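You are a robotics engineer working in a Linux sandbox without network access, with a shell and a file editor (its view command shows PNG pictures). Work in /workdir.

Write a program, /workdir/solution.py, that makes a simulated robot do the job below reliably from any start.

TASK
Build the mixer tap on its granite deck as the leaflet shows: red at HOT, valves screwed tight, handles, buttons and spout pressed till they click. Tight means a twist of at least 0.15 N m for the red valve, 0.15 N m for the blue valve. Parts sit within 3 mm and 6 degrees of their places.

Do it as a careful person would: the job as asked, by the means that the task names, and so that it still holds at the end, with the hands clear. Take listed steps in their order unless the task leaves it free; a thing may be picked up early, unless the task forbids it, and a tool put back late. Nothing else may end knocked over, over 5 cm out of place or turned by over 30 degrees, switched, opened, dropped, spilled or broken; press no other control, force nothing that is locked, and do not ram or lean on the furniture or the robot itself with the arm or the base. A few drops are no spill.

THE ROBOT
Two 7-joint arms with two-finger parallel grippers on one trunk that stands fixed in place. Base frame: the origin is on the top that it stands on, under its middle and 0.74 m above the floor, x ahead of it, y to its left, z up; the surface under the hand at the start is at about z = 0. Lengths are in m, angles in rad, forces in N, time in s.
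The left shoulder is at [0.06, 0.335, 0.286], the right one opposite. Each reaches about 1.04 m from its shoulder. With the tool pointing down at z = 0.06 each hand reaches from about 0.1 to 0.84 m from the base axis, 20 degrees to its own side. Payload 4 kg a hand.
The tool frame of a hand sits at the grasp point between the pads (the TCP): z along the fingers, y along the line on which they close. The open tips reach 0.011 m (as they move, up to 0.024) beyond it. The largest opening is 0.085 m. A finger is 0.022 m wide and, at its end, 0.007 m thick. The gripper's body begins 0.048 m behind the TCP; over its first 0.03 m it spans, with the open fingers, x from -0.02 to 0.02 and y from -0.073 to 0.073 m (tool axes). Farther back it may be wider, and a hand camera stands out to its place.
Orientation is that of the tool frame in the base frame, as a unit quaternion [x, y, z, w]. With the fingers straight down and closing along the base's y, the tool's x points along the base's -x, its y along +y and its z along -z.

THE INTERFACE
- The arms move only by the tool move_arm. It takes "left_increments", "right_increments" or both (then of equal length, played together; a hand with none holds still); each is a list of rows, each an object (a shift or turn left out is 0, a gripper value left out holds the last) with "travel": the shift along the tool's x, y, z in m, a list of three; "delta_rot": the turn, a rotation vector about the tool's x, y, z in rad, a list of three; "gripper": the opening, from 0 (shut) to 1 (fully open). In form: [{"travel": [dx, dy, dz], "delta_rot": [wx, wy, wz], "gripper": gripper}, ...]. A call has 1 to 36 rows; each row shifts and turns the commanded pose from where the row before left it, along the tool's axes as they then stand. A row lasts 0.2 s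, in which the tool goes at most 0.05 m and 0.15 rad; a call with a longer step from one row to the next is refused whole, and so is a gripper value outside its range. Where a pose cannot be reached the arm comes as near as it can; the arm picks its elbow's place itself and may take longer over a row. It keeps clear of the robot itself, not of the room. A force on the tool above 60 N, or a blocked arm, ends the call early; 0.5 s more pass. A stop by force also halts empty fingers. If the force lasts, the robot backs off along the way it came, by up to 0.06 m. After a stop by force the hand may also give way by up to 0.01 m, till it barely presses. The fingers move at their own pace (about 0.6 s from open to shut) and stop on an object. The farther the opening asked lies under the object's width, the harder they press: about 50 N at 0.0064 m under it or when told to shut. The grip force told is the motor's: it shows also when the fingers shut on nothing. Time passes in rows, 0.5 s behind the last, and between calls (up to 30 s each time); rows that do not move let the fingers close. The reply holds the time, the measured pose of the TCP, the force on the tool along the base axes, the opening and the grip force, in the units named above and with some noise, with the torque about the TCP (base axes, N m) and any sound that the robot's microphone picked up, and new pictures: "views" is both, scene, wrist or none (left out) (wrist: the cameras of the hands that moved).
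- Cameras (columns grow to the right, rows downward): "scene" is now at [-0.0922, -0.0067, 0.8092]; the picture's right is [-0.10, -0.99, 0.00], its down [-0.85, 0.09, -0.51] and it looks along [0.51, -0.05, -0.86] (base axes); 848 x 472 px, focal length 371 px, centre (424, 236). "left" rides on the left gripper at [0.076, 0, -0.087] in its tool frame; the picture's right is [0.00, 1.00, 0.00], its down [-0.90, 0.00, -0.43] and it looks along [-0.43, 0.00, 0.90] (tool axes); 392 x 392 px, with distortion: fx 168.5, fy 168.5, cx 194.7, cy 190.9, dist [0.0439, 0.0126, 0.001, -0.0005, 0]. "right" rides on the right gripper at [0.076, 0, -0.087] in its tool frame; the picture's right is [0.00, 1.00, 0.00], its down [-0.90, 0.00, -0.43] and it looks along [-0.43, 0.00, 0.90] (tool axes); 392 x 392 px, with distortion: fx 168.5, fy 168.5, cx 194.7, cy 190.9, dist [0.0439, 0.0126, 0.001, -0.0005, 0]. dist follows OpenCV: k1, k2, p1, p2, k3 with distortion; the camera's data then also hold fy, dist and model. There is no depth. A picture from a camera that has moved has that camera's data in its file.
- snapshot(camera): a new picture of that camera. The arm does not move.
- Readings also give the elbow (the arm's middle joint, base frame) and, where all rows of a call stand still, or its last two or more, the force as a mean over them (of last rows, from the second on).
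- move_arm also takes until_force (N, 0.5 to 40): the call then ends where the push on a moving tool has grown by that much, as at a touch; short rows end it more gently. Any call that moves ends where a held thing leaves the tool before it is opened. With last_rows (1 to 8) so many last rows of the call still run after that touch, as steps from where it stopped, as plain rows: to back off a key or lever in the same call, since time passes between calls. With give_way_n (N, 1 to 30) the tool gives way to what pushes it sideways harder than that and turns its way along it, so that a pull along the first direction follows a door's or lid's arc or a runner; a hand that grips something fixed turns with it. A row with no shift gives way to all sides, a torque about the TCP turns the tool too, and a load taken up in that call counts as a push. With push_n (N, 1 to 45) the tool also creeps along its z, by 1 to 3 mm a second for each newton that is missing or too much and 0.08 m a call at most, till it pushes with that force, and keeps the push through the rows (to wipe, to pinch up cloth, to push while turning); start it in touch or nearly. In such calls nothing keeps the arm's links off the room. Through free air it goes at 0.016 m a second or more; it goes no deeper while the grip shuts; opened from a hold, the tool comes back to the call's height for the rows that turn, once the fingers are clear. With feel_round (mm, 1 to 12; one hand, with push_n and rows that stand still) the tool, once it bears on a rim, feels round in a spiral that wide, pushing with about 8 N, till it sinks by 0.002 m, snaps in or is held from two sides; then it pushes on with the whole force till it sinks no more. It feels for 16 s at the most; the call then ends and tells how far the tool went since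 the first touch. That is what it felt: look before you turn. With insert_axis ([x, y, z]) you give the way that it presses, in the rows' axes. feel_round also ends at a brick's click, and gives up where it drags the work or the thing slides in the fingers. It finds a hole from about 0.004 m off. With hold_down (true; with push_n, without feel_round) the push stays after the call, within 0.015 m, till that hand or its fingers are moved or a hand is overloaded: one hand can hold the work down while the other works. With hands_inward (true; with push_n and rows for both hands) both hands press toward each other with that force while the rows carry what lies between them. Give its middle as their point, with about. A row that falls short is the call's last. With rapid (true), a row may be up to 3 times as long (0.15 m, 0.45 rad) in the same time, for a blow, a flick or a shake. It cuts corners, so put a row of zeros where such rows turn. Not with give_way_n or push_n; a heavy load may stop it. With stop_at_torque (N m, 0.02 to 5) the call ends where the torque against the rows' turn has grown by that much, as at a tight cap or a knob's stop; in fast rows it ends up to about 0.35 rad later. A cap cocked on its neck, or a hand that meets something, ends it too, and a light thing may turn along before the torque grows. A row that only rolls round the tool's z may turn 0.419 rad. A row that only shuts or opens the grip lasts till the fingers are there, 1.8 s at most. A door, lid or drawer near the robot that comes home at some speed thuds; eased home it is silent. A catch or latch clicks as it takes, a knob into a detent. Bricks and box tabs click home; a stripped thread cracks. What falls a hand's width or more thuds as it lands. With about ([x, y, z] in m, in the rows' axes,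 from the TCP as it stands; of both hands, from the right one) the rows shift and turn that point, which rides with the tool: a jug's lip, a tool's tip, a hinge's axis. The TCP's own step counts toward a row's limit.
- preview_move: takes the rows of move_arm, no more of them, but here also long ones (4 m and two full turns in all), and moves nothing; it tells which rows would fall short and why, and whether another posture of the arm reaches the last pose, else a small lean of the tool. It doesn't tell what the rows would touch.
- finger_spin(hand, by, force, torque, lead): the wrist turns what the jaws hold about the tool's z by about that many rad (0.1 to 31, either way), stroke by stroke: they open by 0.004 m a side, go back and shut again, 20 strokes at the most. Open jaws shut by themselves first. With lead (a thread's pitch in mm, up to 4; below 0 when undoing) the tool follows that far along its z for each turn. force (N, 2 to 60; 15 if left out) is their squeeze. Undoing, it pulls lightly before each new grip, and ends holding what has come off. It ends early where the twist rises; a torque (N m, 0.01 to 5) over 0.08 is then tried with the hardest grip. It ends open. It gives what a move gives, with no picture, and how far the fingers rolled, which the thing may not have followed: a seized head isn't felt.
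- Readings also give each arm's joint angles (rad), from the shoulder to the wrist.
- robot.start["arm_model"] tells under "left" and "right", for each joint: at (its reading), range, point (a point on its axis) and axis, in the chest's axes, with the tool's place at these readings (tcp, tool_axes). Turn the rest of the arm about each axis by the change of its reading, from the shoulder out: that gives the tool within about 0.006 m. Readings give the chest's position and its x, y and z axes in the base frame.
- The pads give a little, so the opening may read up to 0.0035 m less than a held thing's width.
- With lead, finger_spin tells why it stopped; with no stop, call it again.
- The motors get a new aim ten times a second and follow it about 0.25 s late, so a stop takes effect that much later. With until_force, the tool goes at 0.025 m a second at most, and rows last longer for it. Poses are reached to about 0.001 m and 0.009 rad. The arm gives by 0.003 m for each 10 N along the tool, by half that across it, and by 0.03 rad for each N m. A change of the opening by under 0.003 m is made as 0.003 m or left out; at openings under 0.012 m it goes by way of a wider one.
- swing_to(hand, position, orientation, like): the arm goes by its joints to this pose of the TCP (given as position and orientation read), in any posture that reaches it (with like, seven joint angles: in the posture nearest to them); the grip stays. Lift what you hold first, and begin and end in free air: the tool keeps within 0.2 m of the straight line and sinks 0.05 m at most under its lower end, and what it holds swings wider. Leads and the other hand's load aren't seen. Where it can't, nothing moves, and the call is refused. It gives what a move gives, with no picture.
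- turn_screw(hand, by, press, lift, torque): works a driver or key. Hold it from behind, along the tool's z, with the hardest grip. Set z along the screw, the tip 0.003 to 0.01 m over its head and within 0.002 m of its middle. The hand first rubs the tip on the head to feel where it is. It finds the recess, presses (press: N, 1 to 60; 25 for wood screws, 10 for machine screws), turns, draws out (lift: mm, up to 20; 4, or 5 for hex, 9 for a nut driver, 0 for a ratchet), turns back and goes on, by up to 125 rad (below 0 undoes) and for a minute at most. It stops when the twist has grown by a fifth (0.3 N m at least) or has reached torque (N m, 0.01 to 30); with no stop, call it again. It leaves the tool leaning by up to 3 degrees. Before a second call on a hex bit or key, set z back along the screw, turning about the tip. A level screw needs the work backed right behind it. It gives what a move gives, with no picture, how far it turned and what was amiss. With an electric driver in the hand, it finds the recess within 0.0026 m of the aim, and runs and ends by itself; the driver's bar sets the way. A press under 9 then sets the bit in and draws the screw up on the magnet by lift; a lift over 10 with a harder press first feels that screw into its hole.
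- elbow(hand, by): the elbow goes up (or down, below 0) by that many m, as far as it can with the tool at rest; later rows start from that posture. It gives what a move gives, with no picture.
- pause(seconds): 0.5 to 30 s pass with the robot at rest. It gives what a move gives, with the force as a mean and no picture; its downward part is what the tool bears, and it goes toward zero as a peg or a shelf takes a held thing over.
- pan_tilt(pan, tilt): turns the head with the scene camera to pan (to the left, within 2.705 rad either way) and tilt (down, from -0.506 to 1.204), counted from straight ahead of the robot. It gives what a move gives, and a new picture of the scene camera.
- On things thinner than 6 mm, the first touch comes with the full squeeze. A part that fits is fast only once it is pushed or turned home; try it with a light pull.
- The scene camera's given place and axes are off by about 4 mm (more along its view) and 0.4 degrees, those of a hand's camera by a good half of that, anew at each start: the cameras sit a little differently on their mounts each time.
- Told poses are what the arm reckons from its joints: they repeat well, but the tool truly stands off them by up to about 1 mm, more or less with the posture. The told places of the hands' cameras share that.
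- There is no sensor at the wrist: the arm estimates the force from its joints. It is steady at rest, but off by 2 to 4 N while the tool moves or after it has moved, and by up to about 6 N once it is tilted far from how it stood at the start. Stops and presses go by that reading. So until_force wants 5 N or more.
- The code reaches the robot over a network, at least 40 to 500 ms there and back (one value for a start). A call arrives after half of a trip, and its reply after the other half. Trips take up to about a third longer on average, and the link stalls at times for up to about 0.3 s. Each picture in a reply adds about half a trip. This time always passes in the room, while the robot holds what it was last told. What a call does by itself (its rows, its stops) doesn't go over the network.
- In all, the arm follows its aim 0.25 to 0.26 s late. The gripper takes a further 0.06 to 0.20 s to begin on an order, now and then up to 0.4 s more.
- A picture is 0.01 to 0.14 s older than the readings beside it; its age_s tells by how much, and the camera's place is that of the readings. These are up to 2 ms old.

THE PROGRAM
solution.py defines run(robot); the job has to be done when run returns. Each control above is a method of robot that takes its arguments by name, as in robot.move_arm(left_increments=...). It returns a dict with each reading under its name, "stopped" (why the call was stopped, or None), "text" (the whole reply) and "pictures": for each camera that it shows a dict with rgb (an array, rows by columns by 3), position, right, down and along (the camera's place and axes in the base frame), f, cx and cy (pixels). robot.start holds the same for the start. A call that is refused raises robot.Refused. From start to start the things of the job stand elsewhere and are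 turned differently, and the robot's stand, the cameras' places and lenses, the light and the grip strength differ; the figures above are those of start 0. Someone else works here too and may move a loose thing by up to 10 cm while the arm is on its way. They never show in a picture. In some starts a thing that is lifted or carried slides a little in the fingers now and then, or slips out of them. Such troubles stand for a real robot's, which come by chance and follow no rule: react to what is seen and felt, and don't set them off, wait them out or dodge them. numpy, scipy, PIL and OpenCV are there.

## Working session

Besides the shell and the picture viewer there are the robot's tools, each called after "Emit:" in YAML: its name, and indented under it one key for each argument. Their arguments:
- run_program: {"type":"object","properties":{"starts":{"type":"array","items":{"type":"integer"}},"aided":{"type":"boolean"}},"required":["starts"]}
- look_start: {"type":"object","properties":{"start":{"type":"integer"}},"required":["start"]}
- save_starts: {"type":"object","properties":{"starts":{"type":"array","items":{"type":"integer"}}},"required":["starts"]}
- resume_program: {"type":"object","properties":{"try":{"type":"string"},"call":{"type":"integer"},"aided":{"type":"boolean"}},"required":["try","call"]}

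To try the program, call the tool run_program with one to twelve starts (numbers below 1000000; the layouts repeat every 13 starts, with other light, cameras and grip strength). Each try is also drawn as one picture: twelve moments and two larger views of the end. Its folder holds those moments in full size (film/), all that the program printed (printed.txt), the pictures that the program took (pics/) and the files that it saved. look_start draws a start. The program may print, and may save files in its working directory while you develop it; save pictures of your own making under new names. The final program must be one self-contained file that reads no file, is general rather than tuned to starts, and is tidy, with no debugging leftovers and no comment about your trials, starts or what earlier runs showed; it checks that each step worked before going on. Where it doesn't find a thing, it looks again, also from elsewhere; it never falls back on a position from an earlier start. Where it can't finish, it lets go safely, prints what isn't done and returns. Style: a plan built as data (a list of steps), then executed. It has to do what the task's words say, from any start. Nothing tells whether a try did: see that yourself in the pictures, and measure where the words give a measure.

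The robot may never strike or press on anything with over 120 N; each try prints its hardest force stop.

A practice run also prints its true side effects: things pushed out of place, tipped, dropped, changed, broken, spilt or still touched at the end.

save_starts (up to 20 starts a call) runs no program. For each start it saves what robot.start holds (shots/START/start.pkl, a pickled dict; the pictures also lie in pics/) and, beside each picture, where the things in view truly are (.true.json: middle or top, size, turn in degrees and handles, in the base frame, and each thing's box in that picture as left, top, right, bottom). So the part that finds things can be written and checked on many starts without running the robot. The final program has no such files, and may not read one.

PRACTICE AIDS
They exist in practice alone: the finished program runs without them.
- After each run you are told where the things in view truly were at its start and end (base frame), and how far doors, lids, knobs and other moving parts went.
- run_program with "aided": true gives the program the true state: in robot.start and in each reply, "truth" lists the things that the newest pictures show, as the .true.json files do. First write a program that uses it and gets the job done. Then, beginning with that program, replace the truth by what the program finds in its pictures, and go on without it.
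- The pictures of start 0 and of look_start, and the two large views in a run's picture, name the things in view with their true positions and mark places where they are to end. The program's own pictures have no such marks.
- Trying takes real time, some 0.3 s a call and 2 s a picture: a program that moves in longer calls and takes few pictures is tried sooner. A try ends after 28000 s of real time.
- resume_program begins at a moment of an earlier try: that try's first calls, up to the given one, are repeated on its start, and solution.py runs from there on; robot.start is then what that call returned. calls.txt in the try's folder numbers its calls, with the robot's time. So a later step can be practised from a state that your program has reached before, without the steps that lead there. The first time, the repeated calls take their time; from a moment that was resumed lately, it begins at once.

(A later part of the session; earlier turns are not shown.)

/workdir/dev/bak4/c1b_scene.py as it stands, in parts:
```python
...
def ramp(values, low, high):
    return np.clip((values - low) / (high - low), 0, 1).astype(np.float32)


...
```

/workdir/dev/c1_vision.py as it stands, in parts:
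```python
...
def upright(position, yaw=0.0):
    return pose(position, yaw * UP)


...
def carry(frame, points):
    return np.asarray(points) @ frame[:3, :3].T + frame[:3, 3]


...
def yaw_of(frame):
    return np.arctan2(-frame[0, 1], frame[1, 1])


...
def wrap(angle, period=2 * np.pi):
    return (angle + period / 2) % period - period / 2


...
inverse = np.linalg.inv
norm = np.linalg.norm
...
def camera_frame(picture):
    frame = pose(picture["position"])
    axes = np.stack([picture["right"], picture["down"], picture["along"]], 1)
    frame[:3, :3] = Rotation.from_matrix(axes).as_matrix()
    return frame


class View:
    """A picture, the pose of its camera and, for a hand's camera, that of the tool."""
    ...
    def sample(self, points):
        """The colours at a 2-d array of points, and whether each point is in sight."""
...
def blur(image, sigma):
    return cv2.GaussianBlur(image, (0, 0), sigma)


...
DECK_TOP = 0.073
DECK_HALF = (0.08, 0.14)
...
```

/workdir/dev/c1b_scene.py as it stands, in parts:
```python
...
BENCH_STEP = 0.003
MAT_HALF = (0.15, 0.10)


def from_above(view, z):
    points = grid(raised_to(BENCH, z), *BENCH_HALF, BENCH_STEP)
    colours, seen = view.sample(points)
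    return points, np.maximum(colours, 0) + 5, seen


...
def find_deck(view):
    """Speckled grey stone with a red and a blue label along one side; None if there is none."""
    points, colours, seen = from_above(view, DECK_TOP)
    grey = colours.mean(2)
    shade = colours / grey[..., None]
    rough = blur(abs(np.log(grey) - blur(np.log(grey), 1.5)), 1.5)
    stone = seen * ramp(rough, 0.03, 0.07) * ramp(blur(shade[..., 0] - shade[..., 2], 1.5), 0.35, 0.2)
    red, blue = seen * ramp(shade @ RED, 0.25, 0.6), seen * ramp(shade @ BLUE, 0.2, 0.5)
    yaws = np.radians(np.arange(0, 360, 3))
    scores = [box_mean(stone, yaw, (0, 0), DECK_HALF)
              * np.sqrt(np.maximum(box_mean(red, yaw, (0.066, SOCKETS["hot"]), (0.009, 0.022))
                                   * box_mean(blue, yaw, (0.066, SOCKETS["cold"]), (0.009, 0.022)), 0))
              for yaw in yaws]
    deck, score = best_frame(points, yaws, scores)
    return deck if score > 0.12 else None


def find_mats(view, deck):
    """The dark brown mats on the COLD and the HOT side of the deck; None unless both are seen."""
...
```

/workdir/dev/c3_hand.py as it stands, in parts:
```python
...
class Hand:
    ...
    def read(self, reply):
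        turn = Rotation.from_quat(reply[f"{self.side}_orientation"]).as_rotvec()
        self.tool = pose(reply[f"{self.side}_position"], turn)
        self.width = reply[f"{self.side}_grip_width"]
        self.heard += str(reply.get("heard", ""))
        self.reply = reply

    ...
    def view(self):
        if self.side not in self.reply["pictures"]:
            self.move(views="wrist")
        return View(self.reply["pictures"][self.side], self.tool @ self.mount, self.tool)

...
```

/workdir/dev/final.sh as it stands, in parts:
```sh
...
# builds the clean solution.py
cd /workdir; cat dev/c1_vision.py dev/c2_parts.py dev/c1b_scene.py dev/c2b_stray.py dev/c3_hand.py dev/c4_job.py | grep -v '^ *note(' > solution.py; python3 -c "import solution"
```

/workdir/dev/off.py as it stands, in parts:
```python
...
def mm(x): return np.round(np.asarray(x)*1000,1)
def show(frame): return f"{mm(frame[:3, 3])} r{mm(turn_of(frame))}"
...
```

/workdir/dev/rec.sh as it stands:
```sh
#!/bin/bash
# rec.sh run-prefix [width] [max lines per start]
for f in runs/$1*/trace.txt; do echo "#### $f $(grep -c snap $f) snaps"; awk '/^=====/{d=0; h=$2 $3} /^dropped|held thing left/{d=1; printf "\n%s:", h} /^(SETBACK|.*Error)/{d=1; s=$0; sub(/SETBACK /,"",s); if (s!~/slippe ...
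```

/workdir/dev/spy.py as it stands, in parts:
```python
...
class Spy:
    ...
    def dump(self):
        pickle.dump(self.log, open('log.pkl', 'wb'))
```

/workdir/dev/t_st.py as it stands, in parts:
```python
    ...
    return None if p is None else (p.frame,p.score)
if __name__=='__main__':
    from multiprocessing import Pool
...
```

Emit:
run_program:
  starts: [39,40,41,42,43,44,50,63]
  aided: true

```text
start 39: the program ran to its end; ended at 851 s after 392 calls; force stops 0; side effects: none; picture: runs/028_start39/film.png
truly, at the start (base frame, m): granite tap deck middle [0.437, -0.135, 0.062], turned 124.0 degrees; cover plate middle [0.725, -0.352, 0.022], turned -139.0 degrees; flat rosette middle [0.723, -0.18, 0.014], turned 131.0 degrees; bell shroud middle [0.368, 0.144, 0.024], turned 133.0 degrees; spline sleeve middle [0.322, 0.193, 0.017], turned 133.0 degrees; flat rosette middle [0.667, -0.229, 0.014], turned 131.0 degrees; bell shroud middle [0.317, 0.096, 0.024], turned 133.0 degrees; spline sleeve middle [0.278, 0.152, 0.017], turned 133.0 degrees; tall spout collar middle [0.612, -0.291, 0.024], turned 131.0 degrees; spout bush middle [0.582, -0.363, 0.014], turned 131.0 degrees; red valve middle [0.712, -0.277, 0.04], turned 131.0 degrees; cross handle middle [0.257, 0.05, 0.026], turned 133.0 degrees; red button middle [0.234, 0.199, 0.018], turned 133.0 degrees; blue valve middle [0.765, -0.231, 0.04], turned 131.0 degrees; cross handle middle [0.199, -0.005, 0.026], turned 133.0 degrees; blue button middle [0.275, 0.239, 0.018], turned 133.0 degrees
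truly, at the end (base frame, m): granite tap deck middle [0.437, -0.135, 0.062], turned 124.0 degrees; cover plate middle [0.437, -0.135, 0.078], turned 125.0 degrees; flat rosette middle [0.489, -0.209, 0.088], turned 93.0 degrees; bell shroud middle [0.489, -0.209, 0.108], turned 40.0 degrees; spline sleeve middle [0.488, -0.209, 0.131], turned 38.0 degrees; flat rosette middle [0.386, -0.061, 0.088], turned -147.0 degrees; bell shroud middle [0.387, -0.061, 0.108], turned 156.0 degrees; spline sleeve middle [0.386, -0.06, 0.131], turned 157.0 degrees; tall spout collar middle [0.612, -0.291, 0.024], turned 131.0 degrees; spout bush middle [0.582, -0.363, 0.014], turned 131.0 degrees; red valve middle [0.488, -0.209, 0.116], turned 97.0 degrees; cross handle middle [0.488, -0.209, 0.14], turned 35.0 degrees; red button middle [0.479, -0.173, 0.092], turned 54.0 degrees; blue valve middle [0.386, -0.061, 0.116], turned -146.0 degrees; cross handle middle [0.386, -0.061, 0.14], turned 124.0 degrees; blue button middle [0.277, 0.237, 0.018], turned 133.0 degrees
in run
    job.carry_out(step)
    ~~~~~~~~~~~~~^^^^^^
  File "solution.py", line 1875, in carry_out
    proud = self.persist(step, self.place, step)
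  File "solution.py", line 1871, in persist
    raise Stuck(f"{aim}: {trouble}")
<run_path>.Stuck: red button (hot): no hand can carry the red button

start 40: the program ran to its end; ended at 865 s after 413 calls; force stops 0; side effects: none; picture: runs/028_start40/film.png
truly, at the start (base frame, m): granite tap deck middle [0.441, -0.174, 0.062], turned 134.0 degrees; cover plate middle [0.712, -0.401, 0.022], turned -126.0 degrees; flat rosette middle [0.673, -0.233, 0.014], turned 144.0 degrees; bell shroud middle [0.374, 0.062, 0.024], turned 133.0 degrees; spline sleeve middle [0.327, 0.112, 0.017], turned 133.0 degrees; flat rosette middle [0.628, -0.294, 0.014], turned 144.0 degrees; bell shroud middle [0.323, 0.014, 0.024], turned 133.0 degrees; spline sleeve middle [0.283, 0.071, 0.017], turned 133.0 degrees; tall spout collar middle [0.589, -0.366, 0.024], turned 144.0 degrees; spout bush middle [0.575, -0.443, 0.014], turned 144.0 degrees; red valve middle [0.683, -0.33, 0.04], turned 144.0 degrees; cross handle middle [0.263, -0.032, 0.026], turned 133.0 degrees; red button middle [0.239, 0.118, 0.018], turned 133.0 degrees; blue valve middle [0.725, -0.274, 0.04], turned 144.0 degrees; cross handle middle [0.205, -0.087, 0.026], turned 133.0 degrees; blue button middle [0.28, 0.157, 0.018], turned 133.0 degrees
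truly, at the end (base frame, m): granite tap deck middle [0.441, -0.174, 0.062], turned 134.0 degrees; cover plate middle [0.441, -0.174, 0.078], turned 134.0 degrees; flat rosette middle [0.504, -0.239, 0.088], turned 74.0 degrees; bell shroud middle [0.504, -0.239, 0.108], turned 46.0 degrees; flat rosette middle [0.379, -0.109, 0.088], turned 134.0 degrees; bell shroud middle [0.378, -0.109, 0.108], turned 45.0 degrees; tall spout collar middle [0.441, -0.175, 0.098], turned 104.0 degrees; spout bush middle [0.442, -0.174, 0.118], turned 104.0 degrees; cross handle middle [0.504, -0.238, 0.14], turned 44.0 degrees; red button middle [0.504, -0.238, 0.159], turned 16.0 degrees; cross handle middle [0.378, -0.109, 0.14], turned 44.0 degrees; blue button middle [0.378, -0.109, 0.159], turned 46.0 degrees; swan neck spout middle [0.472, -0.145, 0.184], turned 134.0 degrees; mixer tap leaflet middle [0.318, -0.466, 0.133], turned 136.0 degrees

start 41: the program ran to its end; ended at 867 s after 362 calls; force stops 0; side effects: none; picture: runs/028_start41/film.png
truly, at the start (base frame, m): granite tap deck middle [0.459, 0.005, 0.062], turned 69.0 degrees; cover plate middle [0.445, -0.397, 0.022], turned 173.0 degrees; flat rosette middle [0.572, -0.28, 0.014], turned 83.0 degrees; bell shroud middle [0.565, 0.217, 0.024], turned 90.0 degrees; spline sleeve middle [0.565, 0.285, 0.017], turned 90.0 degrees; flat rosette middle [0.498, -0.271, 0.014], turned 83.0 degrees; bell shroud middle [0.495, 0.217, 0.024], turned 90.0 degrees; spline sleeve middle [0.505, 0.285, 0.017], turned 90.0 degrees; tall spout collar middle [0.415, -0.272, 0.024], turned 83.0 degrees; spout bush middle [0.341, -0.298, 0.014], turned 83.0 degrees; red valve middle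 [0.493, -0.337, 0.04], turned 83.0 degrees; cross handle middle [0.42, 0.225, 0.026], turned 90.0 degrees; red button middle [0.505, 0.35, 0.018], turned 90.0 degrees; blue valve middle [0.562, -0.346, 0.04], turned 83.0 degrees; cross handle middle [0.34, 0.225, 0.026], turned 90.0 degrees; blue button middle [0.562, 0.35, 0.018], turned 90.0 degrees
truly, at the end (base frame, m): granite tap deck middle [0.459, 0.004, 0.062], turned 69.0 degrees; cover plate middle [0.459, 0.004, 0.078], turned -111.0 degrees; flat rosette middle [0.427, -0.079, 0.088], turned 157.0 degrees; bell shroud middle [0.426, -0.079, 0.108], turned -22.0 degrees; flat rosette middle [0.493, 0.089, 0.088], turned 158.0 degrees; bell shroud middle [0.492, 0.088, 0.108], turned -22.0 degrees; tall spout collar middle [0.459, 0.005, 0.098], turned 67.0 degrees; spout bush middle [0.459, 0.005, 0.118], turned 67.0 degrees; cross handle middle [0.426, -0.079, 0.14], turned 68.0 degrees; red button middle [0.426, -0.079, 0.159], turned -23.0 degrees; cross handle middle [0.492, 0.088, 0.14], turned 68.0 degrees; blue button middle [0.492, 0.088, 0.159], turned 9.0 degrees; swan neck spout middle [0.499, -0.011, 0.184], turned 68.0 degrees; valve board middle [0.453, -0.332, 0.012], turned 83.0 degrees

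start 42: the program ran to its end; ended at 767 s after 364 calls; force stops 0; side effects: none; picture: runs/028_start42/film.png
truly, at the start (base frame, m): granite tap deck middle [0.454, -0.142, 0.062], turned 125.0 degrees; cover plate middle [0.74, -0.372, 0.022], turned -138.0 degrees; flat rosette middle [0.737, -0.2, 0.014], turned 132.0 degrees; bell shroud middle [0.395, 0.12, 0.024], turned 131.0 degrees; spline sleeve middle [0.35, 0.171, 0.017], turned 131.0 degrees; flat rosette middle [0.681, -0.25, 0.014], turned 132.0 degrees; bell shroud middle [0.342, 0.074, 0.024], turned 131.0 degrees; spline sleeve middle [0.305, 0.131, 0.017], turned 131.0 degrees; tall spout collar middle [0.627, -0.312, 0.024], turned 132.0 degrees; spout bush middle [0.598, -0.385, 0.014], turned 132.0 degrees; red valve middle [0.727, -0.297, 0.04], turned 132.0 degrees; cross handle middle [0.28, 0.03, 0.026], turned 131.0 degrees; red button middle [0.262, 0.18, 0.018], turned 131.0 degrees; blue valve middle [0.779, -0.251, 0.04], turned 132.0 degrees; cross handle middle [0.22, -0.023, 0.026], turned 131.0 degrees; blue button middle [0.305, 0.218, 0.018], turned 131.0 degrees
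truly, at the end (base frame, m): granite tap deck middle [0.454, -0.142, 0.062], turned 125.0 degrees; cover plate middle [0.453, -0.142, 0.078], turned 125.0 degrees; flat rosette middle [0.505, -0.216, 0.088], turned 94.0 degrees; bell shroud middle [0.506, -0.216, 0.108], turned 64.0 degrees; flat rosette middle [0.402, -0.068, 0.088], turned -146.0 degrees; bell shroud middle [0.403, -0.068, 0.108], turned -176.0 degrees; tall spout collar middle [0.453, -0.142, 0.098], turned 94.0 degrees; spout bush middle [0.453, -0.142, 0.118], turned 125.0 degrees; cross handle middle [0.505, -0.216, 0.14], turned 34.0 degrees; red button middle [0.505, -0.216, 0.159], turned 33.0 degrees; cross handle middle [0.402, -0.068, 0.14], turned 125.0 degrees; blue button middle [0.402, -0.068, 0.159], turned 148.0 degrees; swan neck spout middle [0.489, -0.119, 0.184], turned 124.0 degrees; mixer tap leaflet middle [0.291, -0.275, 0.133], turned 140.0 degrees

start 43: the program ran to its end; ended at 3181 s after 1280 calls; force stops 0; side effects: none; picture: runs/028_start43/film.png
truly, at the start (base frame, m): granite tap deck middle [0.429, -0.1, 0.062], turned 137.0 degrees; cover plate middle [0.739, -0.392, 0.022], turned -135.0 degrees; flat rosette middle [0.726, -0.22, 0.014], turned 135.0 degrees; bell shroud middle [0.387, 0.129, 0.024], turned 135.0 degrees; spline sleeve middle [0.339, 0.177, 0.017], turned 135.0 degrees; flat rosette middle [0.673, -0.273, 0.014], turned 135.0 degrees; bell shroud middle [0.338, 0.079, 0.024], turned 135.0 degrees; spline sleeve middle [0.297, 0.134, 0.017], turned 135.0 degrees; tall spout collar middle [0.623, -0.339, 0.024], turned 135.0 degrees; spout bush middle [0.598, -0.413, 0.014], turned 135.0 degrees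; red valve middle [0.722, -0.318, 0.04], turned 135.0 degrees; cross handle middle [0.279, 0.032, 0.026], turned 135.0 degrees; red button middle [0.251, 0.18, 0.018], turned 135.0 degrees; blue valve middle [0.771, -0.269, 0.04], turned 135.0 degrees; cross handle middle [0.223, -0.025, 0.026], turned 135.0 degrees; blue button middle [0.291, 0.221, 0.018], turned 135.0 degrees
truly, at the end (base frame, m): granite tap deck middle [0.429, -0.1, 0.062], turned 137.0 degrees; cover plate middle [0.43, -0.1, 0.078], turned 137.0 degrees; flat rosette middle [0.495, -0.161, 0.088], turned 77.0 degrees; bell shroud middle [0.496, -0.16, 0.108], turned 48.0 degrees; flat rosette middle [0.363, -0.039, 0.088], turned 107.0 degrees; bell shroud middle [0.363, -0.04, 0.108], turned 17.0 degrees; tall spout collar middle [0.623, -0.339, 0.024], turned 135.0 degrees; spout bush middle [0.598, -0.413, 0.014], turned 135.0 degrees; cross handle middle [0.496, -0.16, 0.14], turned 137.0 degrees; cross handle middle [0.363, -0.039, 0.14], turned 47.0 degrees; blue button middle [0.29, 0.221, 0.018], turned 135.0 degrees; swan neck spout middle [0.159, 0.082, 0.091], turned 135.0 degrees; mixer tap leaflet middle [0.247, -0.297, 0.133], turned 138.0 degrees
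truly, parts that move: small carcass door turns from 0 (shut) to 100 (open) degrees: 0 at the start, 0 to 0 on the way, 0 at the end; left carcass side slides from 0 (shut) to 4 (open) mm: -0 at the start, -0 to -0 on the way, -0 at the end
"solution.py", line 1632, in fetch
    self.recover(kind)
    ~~~~~~~~~~~~^^^^^^
  File "solution.py", line 1476, in recover
    part = self.search(kind)
  File "solution.py", line 1471, in search
    raise Stuck(f"the {kind.name}: it is not found")
<run_path>.Stuck: the red button: it is not found

start 44: the program ran to its end; ended at 865 s after 367 calls; force stops 0; side effects: none; picture: runs/028_start44/film.png
truly, at the start (base frame, m): granite tap deck middle [0.475, 0.1, 0.062], turned 97.0 degrees; cover plate middle [0.478, -0.293, 0.022], turned -174.0 degrees; flat rosette middle [0.576, -0.151, 0.014], turned 96.0 degrees; bell shroud middle [0.565, 0.317, 0.024], turned 90.0 degrees; spline sleeve middle [0.565, 0.385, 0.017], turned 90.0 degrees; flat rosette middle [0.501, -0.159, 0.014], turned 96.0 degrees; bell shroud middle [0.495, 0.317, 0.024], turned 90.0 degrees; spline sleeve middle [0.505, 0.385, 0.017], turned 90.0 degrees; tall spout collar middle [0.421, -0.179, 0.024], turned 96.0 degrees; spout bush middle [0.355, -0.221, 0.014], turned 96.0 degrees; red valve middle [0.511, -0.224, 0.04], turned 96.0 degrees; cross handle middle [0.42, 0.325, 0.026], turned 90.0 degrees; red button middle [0.505, 0.45, 0.018], turned 90.0 degrees; blue valve middle [0.581, -0.217, 0.04], turned 96.0 degrees; cross handle middle [0.34, 0.325, 0.026], turned 90.0 degrees; blue button middle [0.562, 0.45, 0.018], turned 90.0 degrees
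truly, at the end (base frame, m): granite tap deck middle [0.475, 0.1, 0.062], turned 97.0 degrees; cover plate middle [0.475, 0.1, 0.078], turned -83.0 degrees; flat rosette middle [0.486, 0.011, 0.088], turned -167.0 degrees; bell shroud middle [0.486, 0.011, 0.108], turned 7.0 degrees; flat rosette middle [0.465, 0.189, 0.088], turned 157.0 degrees; bell shroud middle [0.464, 0.19, 0.108], turned 31.0 degrees; tall spout collar middle [0.476, 0.101, 0.098], turned 67.0 degrees; spout bush middle [0.476, 0.101, 0.118], turned 67.0 degrees; cross handle middle [0.486, 0.011, 0.14], turned 97.0 degrees; red button middle [0.486, 0.011, 0.159], turned -24.0 degrees; cross handle middle [0.464, 0.189, 0.14], turned 97.0 degrees; blue button middle [0.464, 0.189, 0.159], turned 7.0 degrees; swan neck spout middle [0.387, 0.51, 0.022], turned -119.0 degrees; handle board middle [0.449, 0.385, 0.016], turned 90.0 degrees
 2040, in run
    job.carry_out(step)
    ~~~~~~~~~~~~~^^^^^^
  File "solution.py", line 1875, in carry_out
    proud = self.persist(step, self.place, step)
  File "solution.py", line 1871, in persist
    raise Stuck(f"{aim}: {trouble}")
<run_path>.Stuck: spout (middle): no hand can carry the spout

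start 50: the program ran to its end; ended at 872 s after 367 calls; force stops 0; side effects: none; picture: runs/028_start50/film.png
truly, at the start (base frame, m): granite tap deck middle [0.484, -0.128, 0.062], turned 128.0 degrees; cover plate middle [0.692, -0.405, 0.022], turned -137.0 degrees; flat rosette middle [0.684, -0.232, 0.014], turned 133.0 degrees; bell shroud middle [0.387, 0.058, 0.024], turned 135.0 degrees; spline sleeve middle [0.339, 0.106, 0.017], turned 135.0 degrees; flat rosette middle [0.629, -0.284, 0.014], turned 133.0 degrees; bell shroud middle [0.338, 0.009, 0.024], turned 135.0 degrees; spline sleeve middle [0.297, 0.064, 0.017], turned 135.0 degrees; tall spout collar middle [0.577, -0.348, 0.024], turned 133.0 degrees; spout bush middle [0.551, -0.422, 0.014], turned 133.0 degrees; red valve middle [0.677, -0.33, 0.04], turned 133.0 degrees; cross handle middle [0.279, -0.039, 0.026], turned 135.0 degrees; red button middle [0.251, 0.11, 0.018], turned 135.0 degrees; blue valve middle [0.728, -0.282, 0.04], turned 133.0 degrees; cross handle middle [0.223, -0.095, 0.026], turned 135.0 degrees; blue button middle [0.291, 0.15, 0.018], turned 135.0 degrees
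truly, at the end (base frame, m): granite tap deck middle [0.484, -0.128, 0.062], turned 128.0 degrees; cover plate middle [0.484, -0.128, 0.078], turned 128.0 degrees; flat rosette middle [0.538, -0.2, 0.088], turned 57.0 degrees; bell shroud middle [0.539, -0.199, 0.108], turned -22.0 degrees; flat rosette middle [0.428, -0.056, 0.088], turned 116.0 degrees; bell shroud middle [0.428, -0.057, 0.108], turned 127.0 degrees; tall spout collar middle [0.484, -0.128, 0.098], turned 116.0 degrees; spout bush middle [0.483, -0.128, 0.118], turned 116.0 degrees; cross handle middle [0.538, -0.2, 0.14], turned 127.0 degrees; red button middle [0.538, -0.2, 0.159], turned 7.0 degrees; cross handle middle [0.429, -0.057, 0.14], turned 37.0 degrees; blue button middle [0.429, -0.057, 0.159], turned 37.0 degrees; swan neck spout middle [0.517, -0.103, 0.184], turned 127.0 degrees; mixer tap leaflet middle [0.318, -0.464, 0.133], turned 135.0 degrees

start 63: the program ran to its end; ended at 444 s after 280 calls; force stops 0; side effects: none; picture: runs/028_start63/film.png
truly, at the start (base frame, m): granite tap deck middle [0.484, -0.128, 0.062], turned 128.0 degrees; cover plate middle [0.692, -0.405, 0.022], turned -137.0 degrees; flat rosette middle [0.684, -0.232, 0.014], turned 133.0 degrees; bell shroud middle [0.387, 0.058, 0.024], turned 135.0 degrees; spline sleeve middle [0.339, 0.106, 0.017], turned 135.0 degrees; flat rosette middle [0.629, -0.284, 0.014], turned 133.0 degrees; bell shroud middle [0.338, 0.009, 0.024], turned 135.0 degrees; spline sleeve middle [0.297, 0.064, 0.017], turned 135.0 degrees; tall spout collar middle [0.577, -0.348, 0.024], turned 133.0 degrees; spout bush middle [0.551, -0.422, 0.014], turned 133.0 degrees; red valve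 middle [0.677, -0.33, 0.04], turned 133.0 degrees; cross handle middle [0.279, -0.039, 0.026], turned 135.0 degrees; red button middle [0.251, 0.11, 0.018], turned 135.0 degrees; blue valve middle [0.728, -0.282, 0.04], turned 133.0 degrees; cross handle middle [0.223, -0.095, 0.026], turned 135.0 degrees; blue button middle [0.291, 0.15, 0.018], turned 135.0 degrees
truly, at the end (base frame, m): granite tap deck middle [0.484, -0.128, 0.062], turned 128.0 degrees; cover plate middle [0.692, -0.405, 0.022], turned -137.0 degrees; flat rosette middle [0.684, -0.232, 0.014], turned 133.0 degrees; bell shroud middle [0.387, 0.058, 0.024], turned 135.0 degrees; spline sleeve middle [0.339, 0.106, 0.017], turned 135.0 degrees; flat rosette middle [0.629, -0.284, 0.014], turned 133.0 degrees; bell shroud middle [0.338, 0.009, 0.024], turned 135.0 degrees; spline sleeve middle [0.297, 0.064, 0.017], turned 135.0 degrees; tall spout collar middle [0.577, -0.348, 0.024], turned 133.0 degrees; spout bush middle [0.551, -0.422, 0.014], turned 133.0 degrees; red valve middle [0.677, -0.33, 0.04], turned 133.0 degrees; cross handle middle [0.279, -0.039, 0.026], turned 135.0 degrees; red button middle [0.251, 0.11, 0.018], turned 135.0 degrees; blue valve middle [0.728, -0.282, 0.04], turned 133.0 degrees; cross handle middle [0.223, -0.095, 0.026], turned 135.0 degrees; blue button middle [0.291, 0.15, 0.018], turned 135.0 degrees
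Traceback (most recent call last):
  File "solution.py", line 2033, in run
    job.persist('prepare', job.prepare)
    ~~~~~~~~~~~^^^^^^^^^^^^^^^^^^^^^^^^
  File "solution.py", line 1871, in persist
    raise Stuck(f"{aim}: {trouble}")
<run_path>.Stuck: prepare: the views of the granite don't agree
```

```bash
cd /workdir; dev/rec.sh 028 400 12; echo; for f in runs/028*/trace.txt; do echo -n "$f: "; awk '/^===== red valve/{exit} /^===== cover/{d=1} d&&/^(foot|felt|proud|touched|pressed|SETBACK)/{printf "%s; ", $0} d&&/held thing left/{printf "SLIP; "}' $f | sed 's/  */ /g' | cut -c1-300; echo; done
```

```text
#### runs/028_start39/trace.txt 2 snaps

redbutton: s.4@0 [-0 -1 3]t42 P(r c0.94 l0.0,0 t0) !it does not go into its place s.48@37 [-0 0 0]t42 !no hand can carry the red button s.45@38 [-0 0 -0]t42 !no hand can carry the red button s.45@37 [-0 0 -0]t42 !no hand can carry the red button s.44@36 [0 1 -0]t42 !no hand can carry the red button s.44@38 [-0 0 -0]t42 !no hand can carry the red button s.45@38 [-1 0 0]t42 !no hand can carry the re
#### runs/028_start40/trace.txt 5 snaps

bluevalve: s.53@28 [0 -0 -0]t28 P(r c0.43 l0.23,-0.24 t0) s.64@0 [0 -0 -1]t0 P(r c0.19 l0.0,-0 t0)
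#### runs/028_start41/trace.txt 5 snaps

#### runs/028_start42/trace.txt 5 snaps

#### runs/028_start43/trace.txt 2 snaps

redbutton: s.26@91 [85 -151 -45]t42 s.0@73 [-72 18 -241]t42 s.0@90 [-0 -453 134 ]t42 A s.17@135 [187 -40 -68 ]t42 s.25@139 [39 48 126]t42 s.21@76 [95 -27 30]t42 s.3@35 [-65 63 -143]t42 !no hand can carry the red button s.19@94 [86 -154 -36]t42 s.0@43 [335 109 303]t42 A s.18@135 [191 1 -68]t42 s.2@34 [21 49 -79]t42 s.16@180 [-39 29 79]t42 s.24@180 [134 97 68]t42 s.24@78 [105 62 -5]t42 s.21@80 [73 -
#### runs/028_start44/trace.txt 4 snaps

spout(middle): !it slipped in the fingers A s.41@95 !no hand can carry the spout !no hand can carry the spout !no hand can carry the spout !no hand can carry the spout !no hand can carry the spout !no hand can carry the spout !no hand can carry the spout !no hand can carry the spout !no hand can carry the spout
#### runs/028_start50/trace.txt 5 snaps

#### runs/028_start63/trace.txt 0 snaps
 !the views of the granite don't a !the views of the granite don't a !the views of the granite don't a !the views of the granite don't a !the views of the granite don't a !the views of the granite don't a !the views of the granite don't a !the views of the granite don't a !the views of the granite don't a !the views of the granite don't a

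runs/028_start39/trace.txt: foot 0.1; proud 0.1; 

runs/028_start40/trace.txt: foot 49.5; foot 49.6; foot 0.1; felt [ 0. -0.8 0. ]; proud 0.1; 

runs/028_start41/trace.txt: foot -0.0; proud -0.0; 

runs/028_start42/trace.txt: foot 0.2; proud 0.2; 

runs/028_start43/trace.txt: foot 50.5; foot 0.4; felt [-0.8 -0. 0. ]; proud 0.4; 

runs/028_start44/trace.txt: foot -0.1; proud -0.1; 

runs/028_start50/trace.txt: foot -0.6; proud -0.6; 

runs/028_start63/trace.txt: 
```

View /workdir/runs/028_start63/film.png

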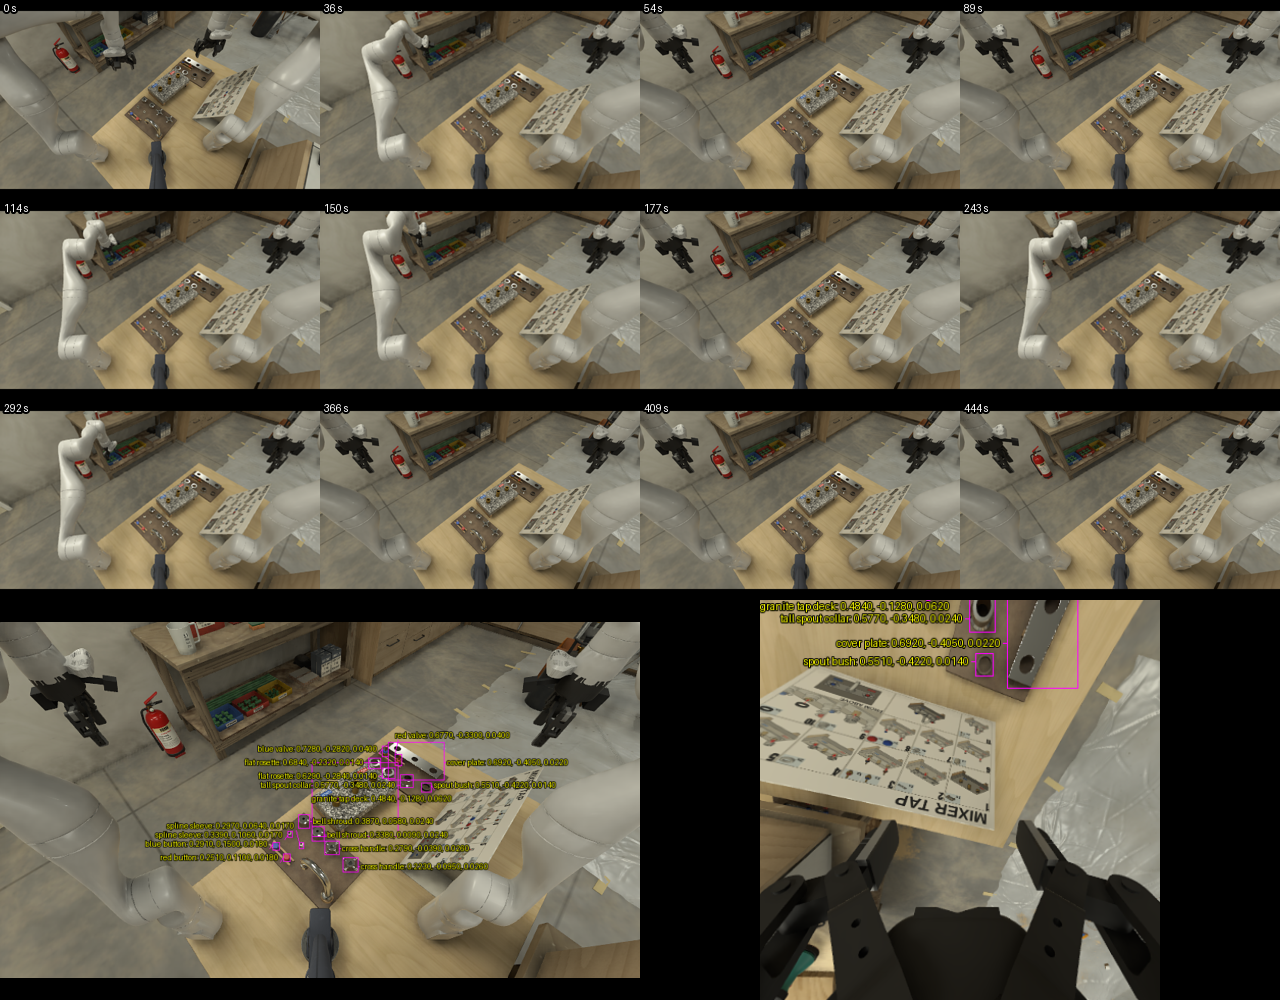

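```bash
cd /workdir; cat > dev/t_dk.py <<'EOF'
exec(open('/workdir/dev/off.py').read())
import glob, os
from PIL import Image
# collect first head views of all runs
out={}
if os.path.exists('dev/heads.pkl'): out=pickle.load(open('dev/heads.pkl','rb'))
for d in sorted(glob.glob('runs/0[2-9]*_start*')):
    n=int(d.split('start')[1])
    if n in out or not os.path.exists(d+'/log.pkl'): continue
    L=pickle.load(open(d+'/log.pkl','rb'))
    l=next((l for l in L if l['cam']=='scene'),None)
    if l is not None and l['n']<10: out[n]=l['pic']
pickle.dump(out,open('dev/heads.pkl','wb'))
print(sorted(out))
v=View(out[63],camera_frame(out[63]))
print(show(find_deck(v)))
p,c,s=from_above(v,DECK_TOP)
Image.fromarray(np.uint8(np.clip(c,0,255))[::-1,::-1]).resize((1002,670)).save('v/dk63.png')
EOF
python3 dev/t_dk.py; ls shots | tr '\n' ' '
```

```text
[0, 1, 2, 3, 5, 6, 7, 8, 9, 10, 11, 12, 13, 14, 15, 17, 18, 20, 21, 23, 24, 26, 28, 31, 37, 39, 40, 41, 42, 43, 44, 50, 63]
[876. 411.  73.] r[0. 0. 0.]
0 1 10 11 12 2 3 5 6 7 8 9 
```

View /workdir/v/dk63.png

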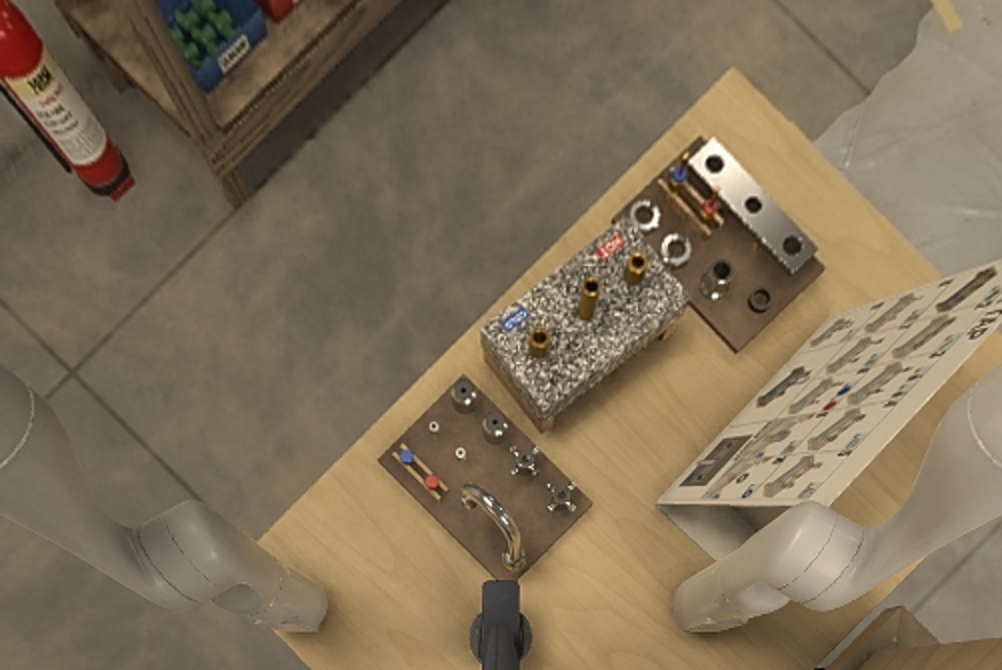

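```bash
cd /workdir; cat > dev/t_dk2.py <<'EOF'
exec(open('/workdir/dev/off.py').read())
import json,glob
H=pickle.load(open('dev/heads.pkl','rb'))
T={}
for n in range(13):
    fs=glob.glob(f'shots/{n}/**/*scene*.true.json',recursive=True)
    if fs:
        j=json.load(open(fs[0])); j=j if isinstance(j,list) else next(v for v in j.values() if isinstance(v,list))
        t=next(t for t in j if 'deck' in t['name']); T[n]=upright((*t['centre'][:2],DECK_TOP),np.radians(t['yaw']-90))
T[4]=upright((0.429,-0.1,DECK_TOP),np.radians(47))
pickle.dump(T,open('dev/decks.pkl','wb'))
if __name__=='__main__':
  for n,pic in sorted(H.items()):
    v=View(pic,camera_frame(pic)); D=T[n%13]
    p,c,s=from_above(v,DECK_TOP); loc=carry(inverse(D),p)
    g=c.mean(2); sh=c/g[...,None]; rough=blur(abs(np.log(g)-blur(np.log(g),1.5)),1.5)
    on=(abs(loc[...,:2])<np.subtract(DECK_HALF,0.01)).all(2)
    lab=lambda y:(abs(loc[...,:2]-(0.066,y))<(0.007,0.018)).all(2)
    d=find_deck(v)
    print(n,'stone',np.median(sh[on],0),'rough',round(np.median(rough[on]),3),'red',sh[lab(-.09)].mean(0),'blue',sh[lab(.09)].mean(0),'img',(v.rgb.mean((0,1))/v.rgb.mean()), None if d is None else mm((inverse(D)@d)[:2,3]).round())
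EOF
python3 dev/t_dk2.py
```

```text
0 stone [1.02 1.02 0.96] rough 0.272 red [1.38 0.84 0.78] blue [0.76 0.95 1.3 ] img [1.07 1.03 0.9 ] [-1. -3.]
1 stone [1.01 1.02 0.97] rough 0.277 red [1.18 0.93 0.89] blue [0.86 0.97 1.16] img [1.05 1.03 0.92] [-11.  10.]
2 stone [1.05 1.02 0.93] rough 0.174 red [1.25 0.91 0.84] blue [0.86 0.96 1.18] img [1.1  1.03 0.88] [-0.  1.]
3 stone [1.02 1.02 0.96] rough 0.199 red [1.26 0.89 0.85] blue [0.81 0.95 1.24] img [1.06 1.02 0.91] [4. 2.]
5 stone [0.98 1.01 1.01] rough 0.189 red [1.26 0.87 0.86] blue [0.78 0.94 1.28] img [1.03 1.02 0.95] [-2. -7.]
6 stone [1.02 1.02 0.96] rough 0.201 red [1.17 0.94 0.89] blue [0.92 0.97 1.11] img [1.06 1.02 0.92] [-11.  -1.]
7 stone [1.01 1.01 0.97] rough 0.135 red [1.19 0.92 0.89] blue [0.88 0.97 1.16] img [1.07 1.02 0.9 ] [5. 9.]
8 stone [1.04 1.02 0.94] rough 0.161 red [1.25 0.91 0.84] blue [0.88 0.97 1.15] img [1.09 1.03 0.87] [-5.  7.]
9 stone [1.02 1.02 0.97] rough 0.236 red [1.33 0.86 0.81] blue [0.79 0.94 1.26] img [1.06 1.02 0.91] [-5. -8.]
10 stone [0.98 1.02 1.  ] rough 0.209 red [1.18 0.92 0.9 ] blue [0.84 0.98 1.19] img [1.03 1.03 0.94] [ 4. -9.]
11 stone [0.98 1.01 1.01] rough 0.253 red [1.19 0.9  0.9 ] blue [0.81 0.94 1.25] img [1.03 1.02 0.95] [-10.  -1.]
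12 stone [1.   1.01 0.99] rough 0.219 red [1.23 0.89 0.88] blue [0.79 0.93 1.28] img [1.05 1.02 0.94] [  2. -10.]
13 stone [1.01 1.02 0.97] rough 0.231 red [1.27 0.88 0.85] blue [0.75 0.94 1.31] img [1.06 1.02 0.92] [2. 2.]
14 stone [1.06 1.02 0.93] rough 0.168 red [1.28 0.89 0.82] blue [0.83 0.95 1.22] img [1.1  1.02 0.88] [2. 6.]
15 stone [0.98 1.02 1.  ] rough 0.161 red [1.15 0.94 0.91] blue [0.88 0.98 1.15] img [1.04 1.03 0.93] [-9. -2.]
17 stone [1.04 1.   0.97] rough 0.162 red [1.1  0.99 0.92] blue [1.05 1.   0.95] img [1.08 1.   0.91] [-16.   1.]
18 stone [1.01 1.02 0.97] rough 0.201 red [1.13 0.97 0.89] blue [0.9  0.99 1.11] img [1.07 1.03 0.9 ] [-13.   4.]
20 stone [1.04 1.01 0.95] rough 0.235 red [1.24 0.91 0.85] blue [0.91 0.97 1.12] img [1.09 1.02 0.89] [-8.  3.]
21 stone [1.05 1.02 0.93] rough 0.121 red [1.13 1.   0.87] blue [1.07 1.02 0.91] img [1.1  1.03 0.87] [-17.   9.]
23 stone [1.06 1.03 0.91] rough 0.154 red [1.27 0.91 0.82] blue [0.9  0.98 1.12] img [1.12 1.03 0.85] [ 2. -3.]
24 stone [1.06 1.02 0.92] rough 0.131 red [1.25 0.92 0.83] blue [0.9  0.96 1.14] img [1.11 1.03 0.87] [ -2. -11.]
26 stone [1.03 1.01 0.97] rough 0.133 red [1.19 0.92 0.9 ] blue [0.89 0.95 1.16] img [1.07 1.01 0.91] [-3.  9.]
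28 stone [1.06 1.02 0.92] rough 0.257 red [1.3 0.9 0.8] blue [0.89 0.97 1.14] img [1.11 1.03 0.86] [-7.  2.]
31 stone [1.01 1.03 0.97] rough 0.145 red [1.25 0.9  0.85] blue [0.86 0.97 1.17] img [1.06 1.04 0.9 ] [-4.  2.]
37 stone [1.03 1.01 0.95] rough 0.16 red [1.25 0.9  0.85] blue [0.87 0.96 1.18] img [1.08 1.02 0.91] [-6. -1.]
39 stone [1.   1.02 0.98] rough 0.192 red [1.15 0.95 0.91] blue [0.92 0.99 1.09] img [1.05 1.03 0.93] [-11.  -7.]
40 stone [1.05 1.01 0.94] rough 0.279 red [1.36 0.85 0.79] blue [0.84 0.95 1.22] img [1.1  1.01 0.89] [-4.  4.]
41 stone [0.97 1.01 1.02] rough 0.263 red [1.04 0.99 0.96] blue [0.97 1.   1.04] img [1.03 1.02 0.96] [-16.  -8.]
42 stone [1.02 1.02 0.96] rough 0.192 red [1.2  0.92 0.87] blue [0.86 0.97 1.18] img [1.06 1.03 0.91] [-8. -4.]
43 stone [1.02 1.01 0.97] rough 0.145 red [1.16 0.94 0.9 ] blue [0.95 0.97 1.08] img [1.06 1.01 0.93] [-12.  -3.]
44 stone [1.06 1.01 0.92] rough 0.23 red [1.13 1.02 0.85] blue [1.1  1.02 0.88] img [1.12 1.02 0.86] [-19.   1.]
50 stone [0.98 1.02 1.  ] rough 0.23 red [1.25 0.88 0.86] blue [0.74 0.93 1.33] img [1.03 1.03 0.94] [0. 2.]
63 stone [1.12 1.02 0.86] rough 0.188 red [1.24 0.95 0.81] blue [0.99 0.98 1.03] img [1.17 1.02 0.81] [641. 183.]
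```

```bash
cd /workdir; python3 - <<'EOF'
p='dev/c1b_scene.py'; s=open(p).read()
def rep(a,b):
    global s
    assert s.count(a)==1, (s.count(a), a)
    s=s.replace(a,b)
rep('''MAT_HALF = (0.15, 0.10)
''','''MAT_HALF = (0.15, 0.10)
ROOM_SHADE = np.float32([1.05, 1.02, 0.93])  # the mean colour of the room in white light
''')
rep('''    colours, seen = view.sample(points)
    return points, np.maximum(colours, 0) + 5, seen
''','''    colours, seen = view.sample(points)
    return points, np.maximum(colours, 0) * ROOM_SHADE * view.rgb.mean() / view.rgb.mean((0, 1)) + 5, seen
''')
rep('''    stone = seen * ramp(rough''','''    seen &= norm(points, axis=2) < 0.8
    stone = seen * ramp(rough''')
rep('''    return deck if score > 0.12 else None''','''    note("deck score", round(float(score), 2))
    return deck if score > 0.12 else None''')
open(p,'w').write(s)
EOF
cat > dev/t_dk3.py <<'EOF'
exec(open('/workdir/dev/off.py').read())
import glob
H=pickle.load(open('dev/heads.pkl','rb')); T=pickle.load(open('dev/decks.pkl','rb'))
if len(sys.argv)>1:
    H={int(f.split('/')[1]):pickle.load(open(f,'rb'))['pictures']['scene'] for f in glob.glob('shots/*/start.pkl') if int(f.split('/')[1])>100}
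S=[]
def note(*a): S.append(a[1])
ref={}
for n,pic in sorted(H.items()):
    v=View(pic,camera_frame(pic)); D=T[n%13]
    d=find_deck(v); m=None if d is None else find_mats(v,d)
    if m: ref.setdefault(n%13,m)
    e=lambda a,b:(int(norm((a-b)[:2,3])*1000),int(abs(np.degrees(wrap(yaw_of(a)-yaw_of(b),np.pi)))))
    print(n,round(float((v.rgb[...,0].mean()-v.rgb[...,2].mean())/v.rgb.mean()),2),S[-1],None if d is None else e(d,D),m and [e(a,b) for a,b in zip(m,ref[n%13])],end=' | ')
EOF
python3 dev/t_dk3.py | sed 's/, /,/g'
```

```text
0 0.16 0.56 (3,1) [(0,0),(0,0)] | 1 0.13 0.54 (15,1) [(0,0),(0,0)] | 2 0.22 0.38 (1,0) [(0,0),(0,0)] | 3 0.15 0.5 (4,1) [(0,0),(0,0)] | 5 0.08 0.45 (7,2) [(0,0),(0,0)] | 6 0.14 0.46 (10,0) [(0,0),(0,0)] | 7 0.17 0.37 (9,2) [(0,0),(0,0)] | 8 0.22 0.41 (8,1) [(0,0),(0,0)] | 9 0.15 0.56 (9,0) [(0,0),(0,0)] | 10 0.08 0.43 (10,0) [(0,0),(0,0)] | 11 0.08 0.54 (9,0) [(0,0),(0,0)] | 12 0.11 0.54 (10,0) [(0,0),(0,0)] | 13 0.14 0.56 (3,1) [(2,0),(9,0)] | 14 0.22 0.46 (5,1) [(14,0),(13,0)] | 15 0.11 0.43 (9,0) [(6,0),(9,2)] | 17 0.17 0.43 (18,1) [(0,0),(0,0)] | 18 0.17 0.5 (13,1) [(10,0),(13,0)] | 20 0.21 0.48 (9,2) [(17,0),(12,0)] | 21 0.23 0.32 (17,1) [(15,0),(9,2)] | 23 0.27 0.34 (3,0) [(10,0),(4,0)] | 24 0.24 0.25 (11,0) [(12,0),(9,0)] | 26 0.16 0.29 (10,1) [(12,0),(14,0)] | 28 0.25 0.56 (9,0) [(6,0),(4,2)] | 31 0.17 0.35 (4,1) [(6,0),(6,0)] | 37 0.17 0.39 (5,2) [(4,0),(0,0)] | 39 0.12 0.47 (12,1) [(8,0),(15,0)] | 40 0.21 0.56 (6,1) [(6,0),(9,0)] | 41 0.07 0.59 (18,0) [(15,0),(15,2)] | 42 0.15 0.43 (8,1) [(13,0),(16,0)] | 43 0.13 0.44 (12,1) [(6,0),(8,0)] | 44 0.27 0.55 (19,1) [(15,0),(15,0)] | 50 0.08 0.48 (2,2) [(10,0),(25,11)] | 63 0.36 0.4 (9,0) [(0,0),(4,0)] | 
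```

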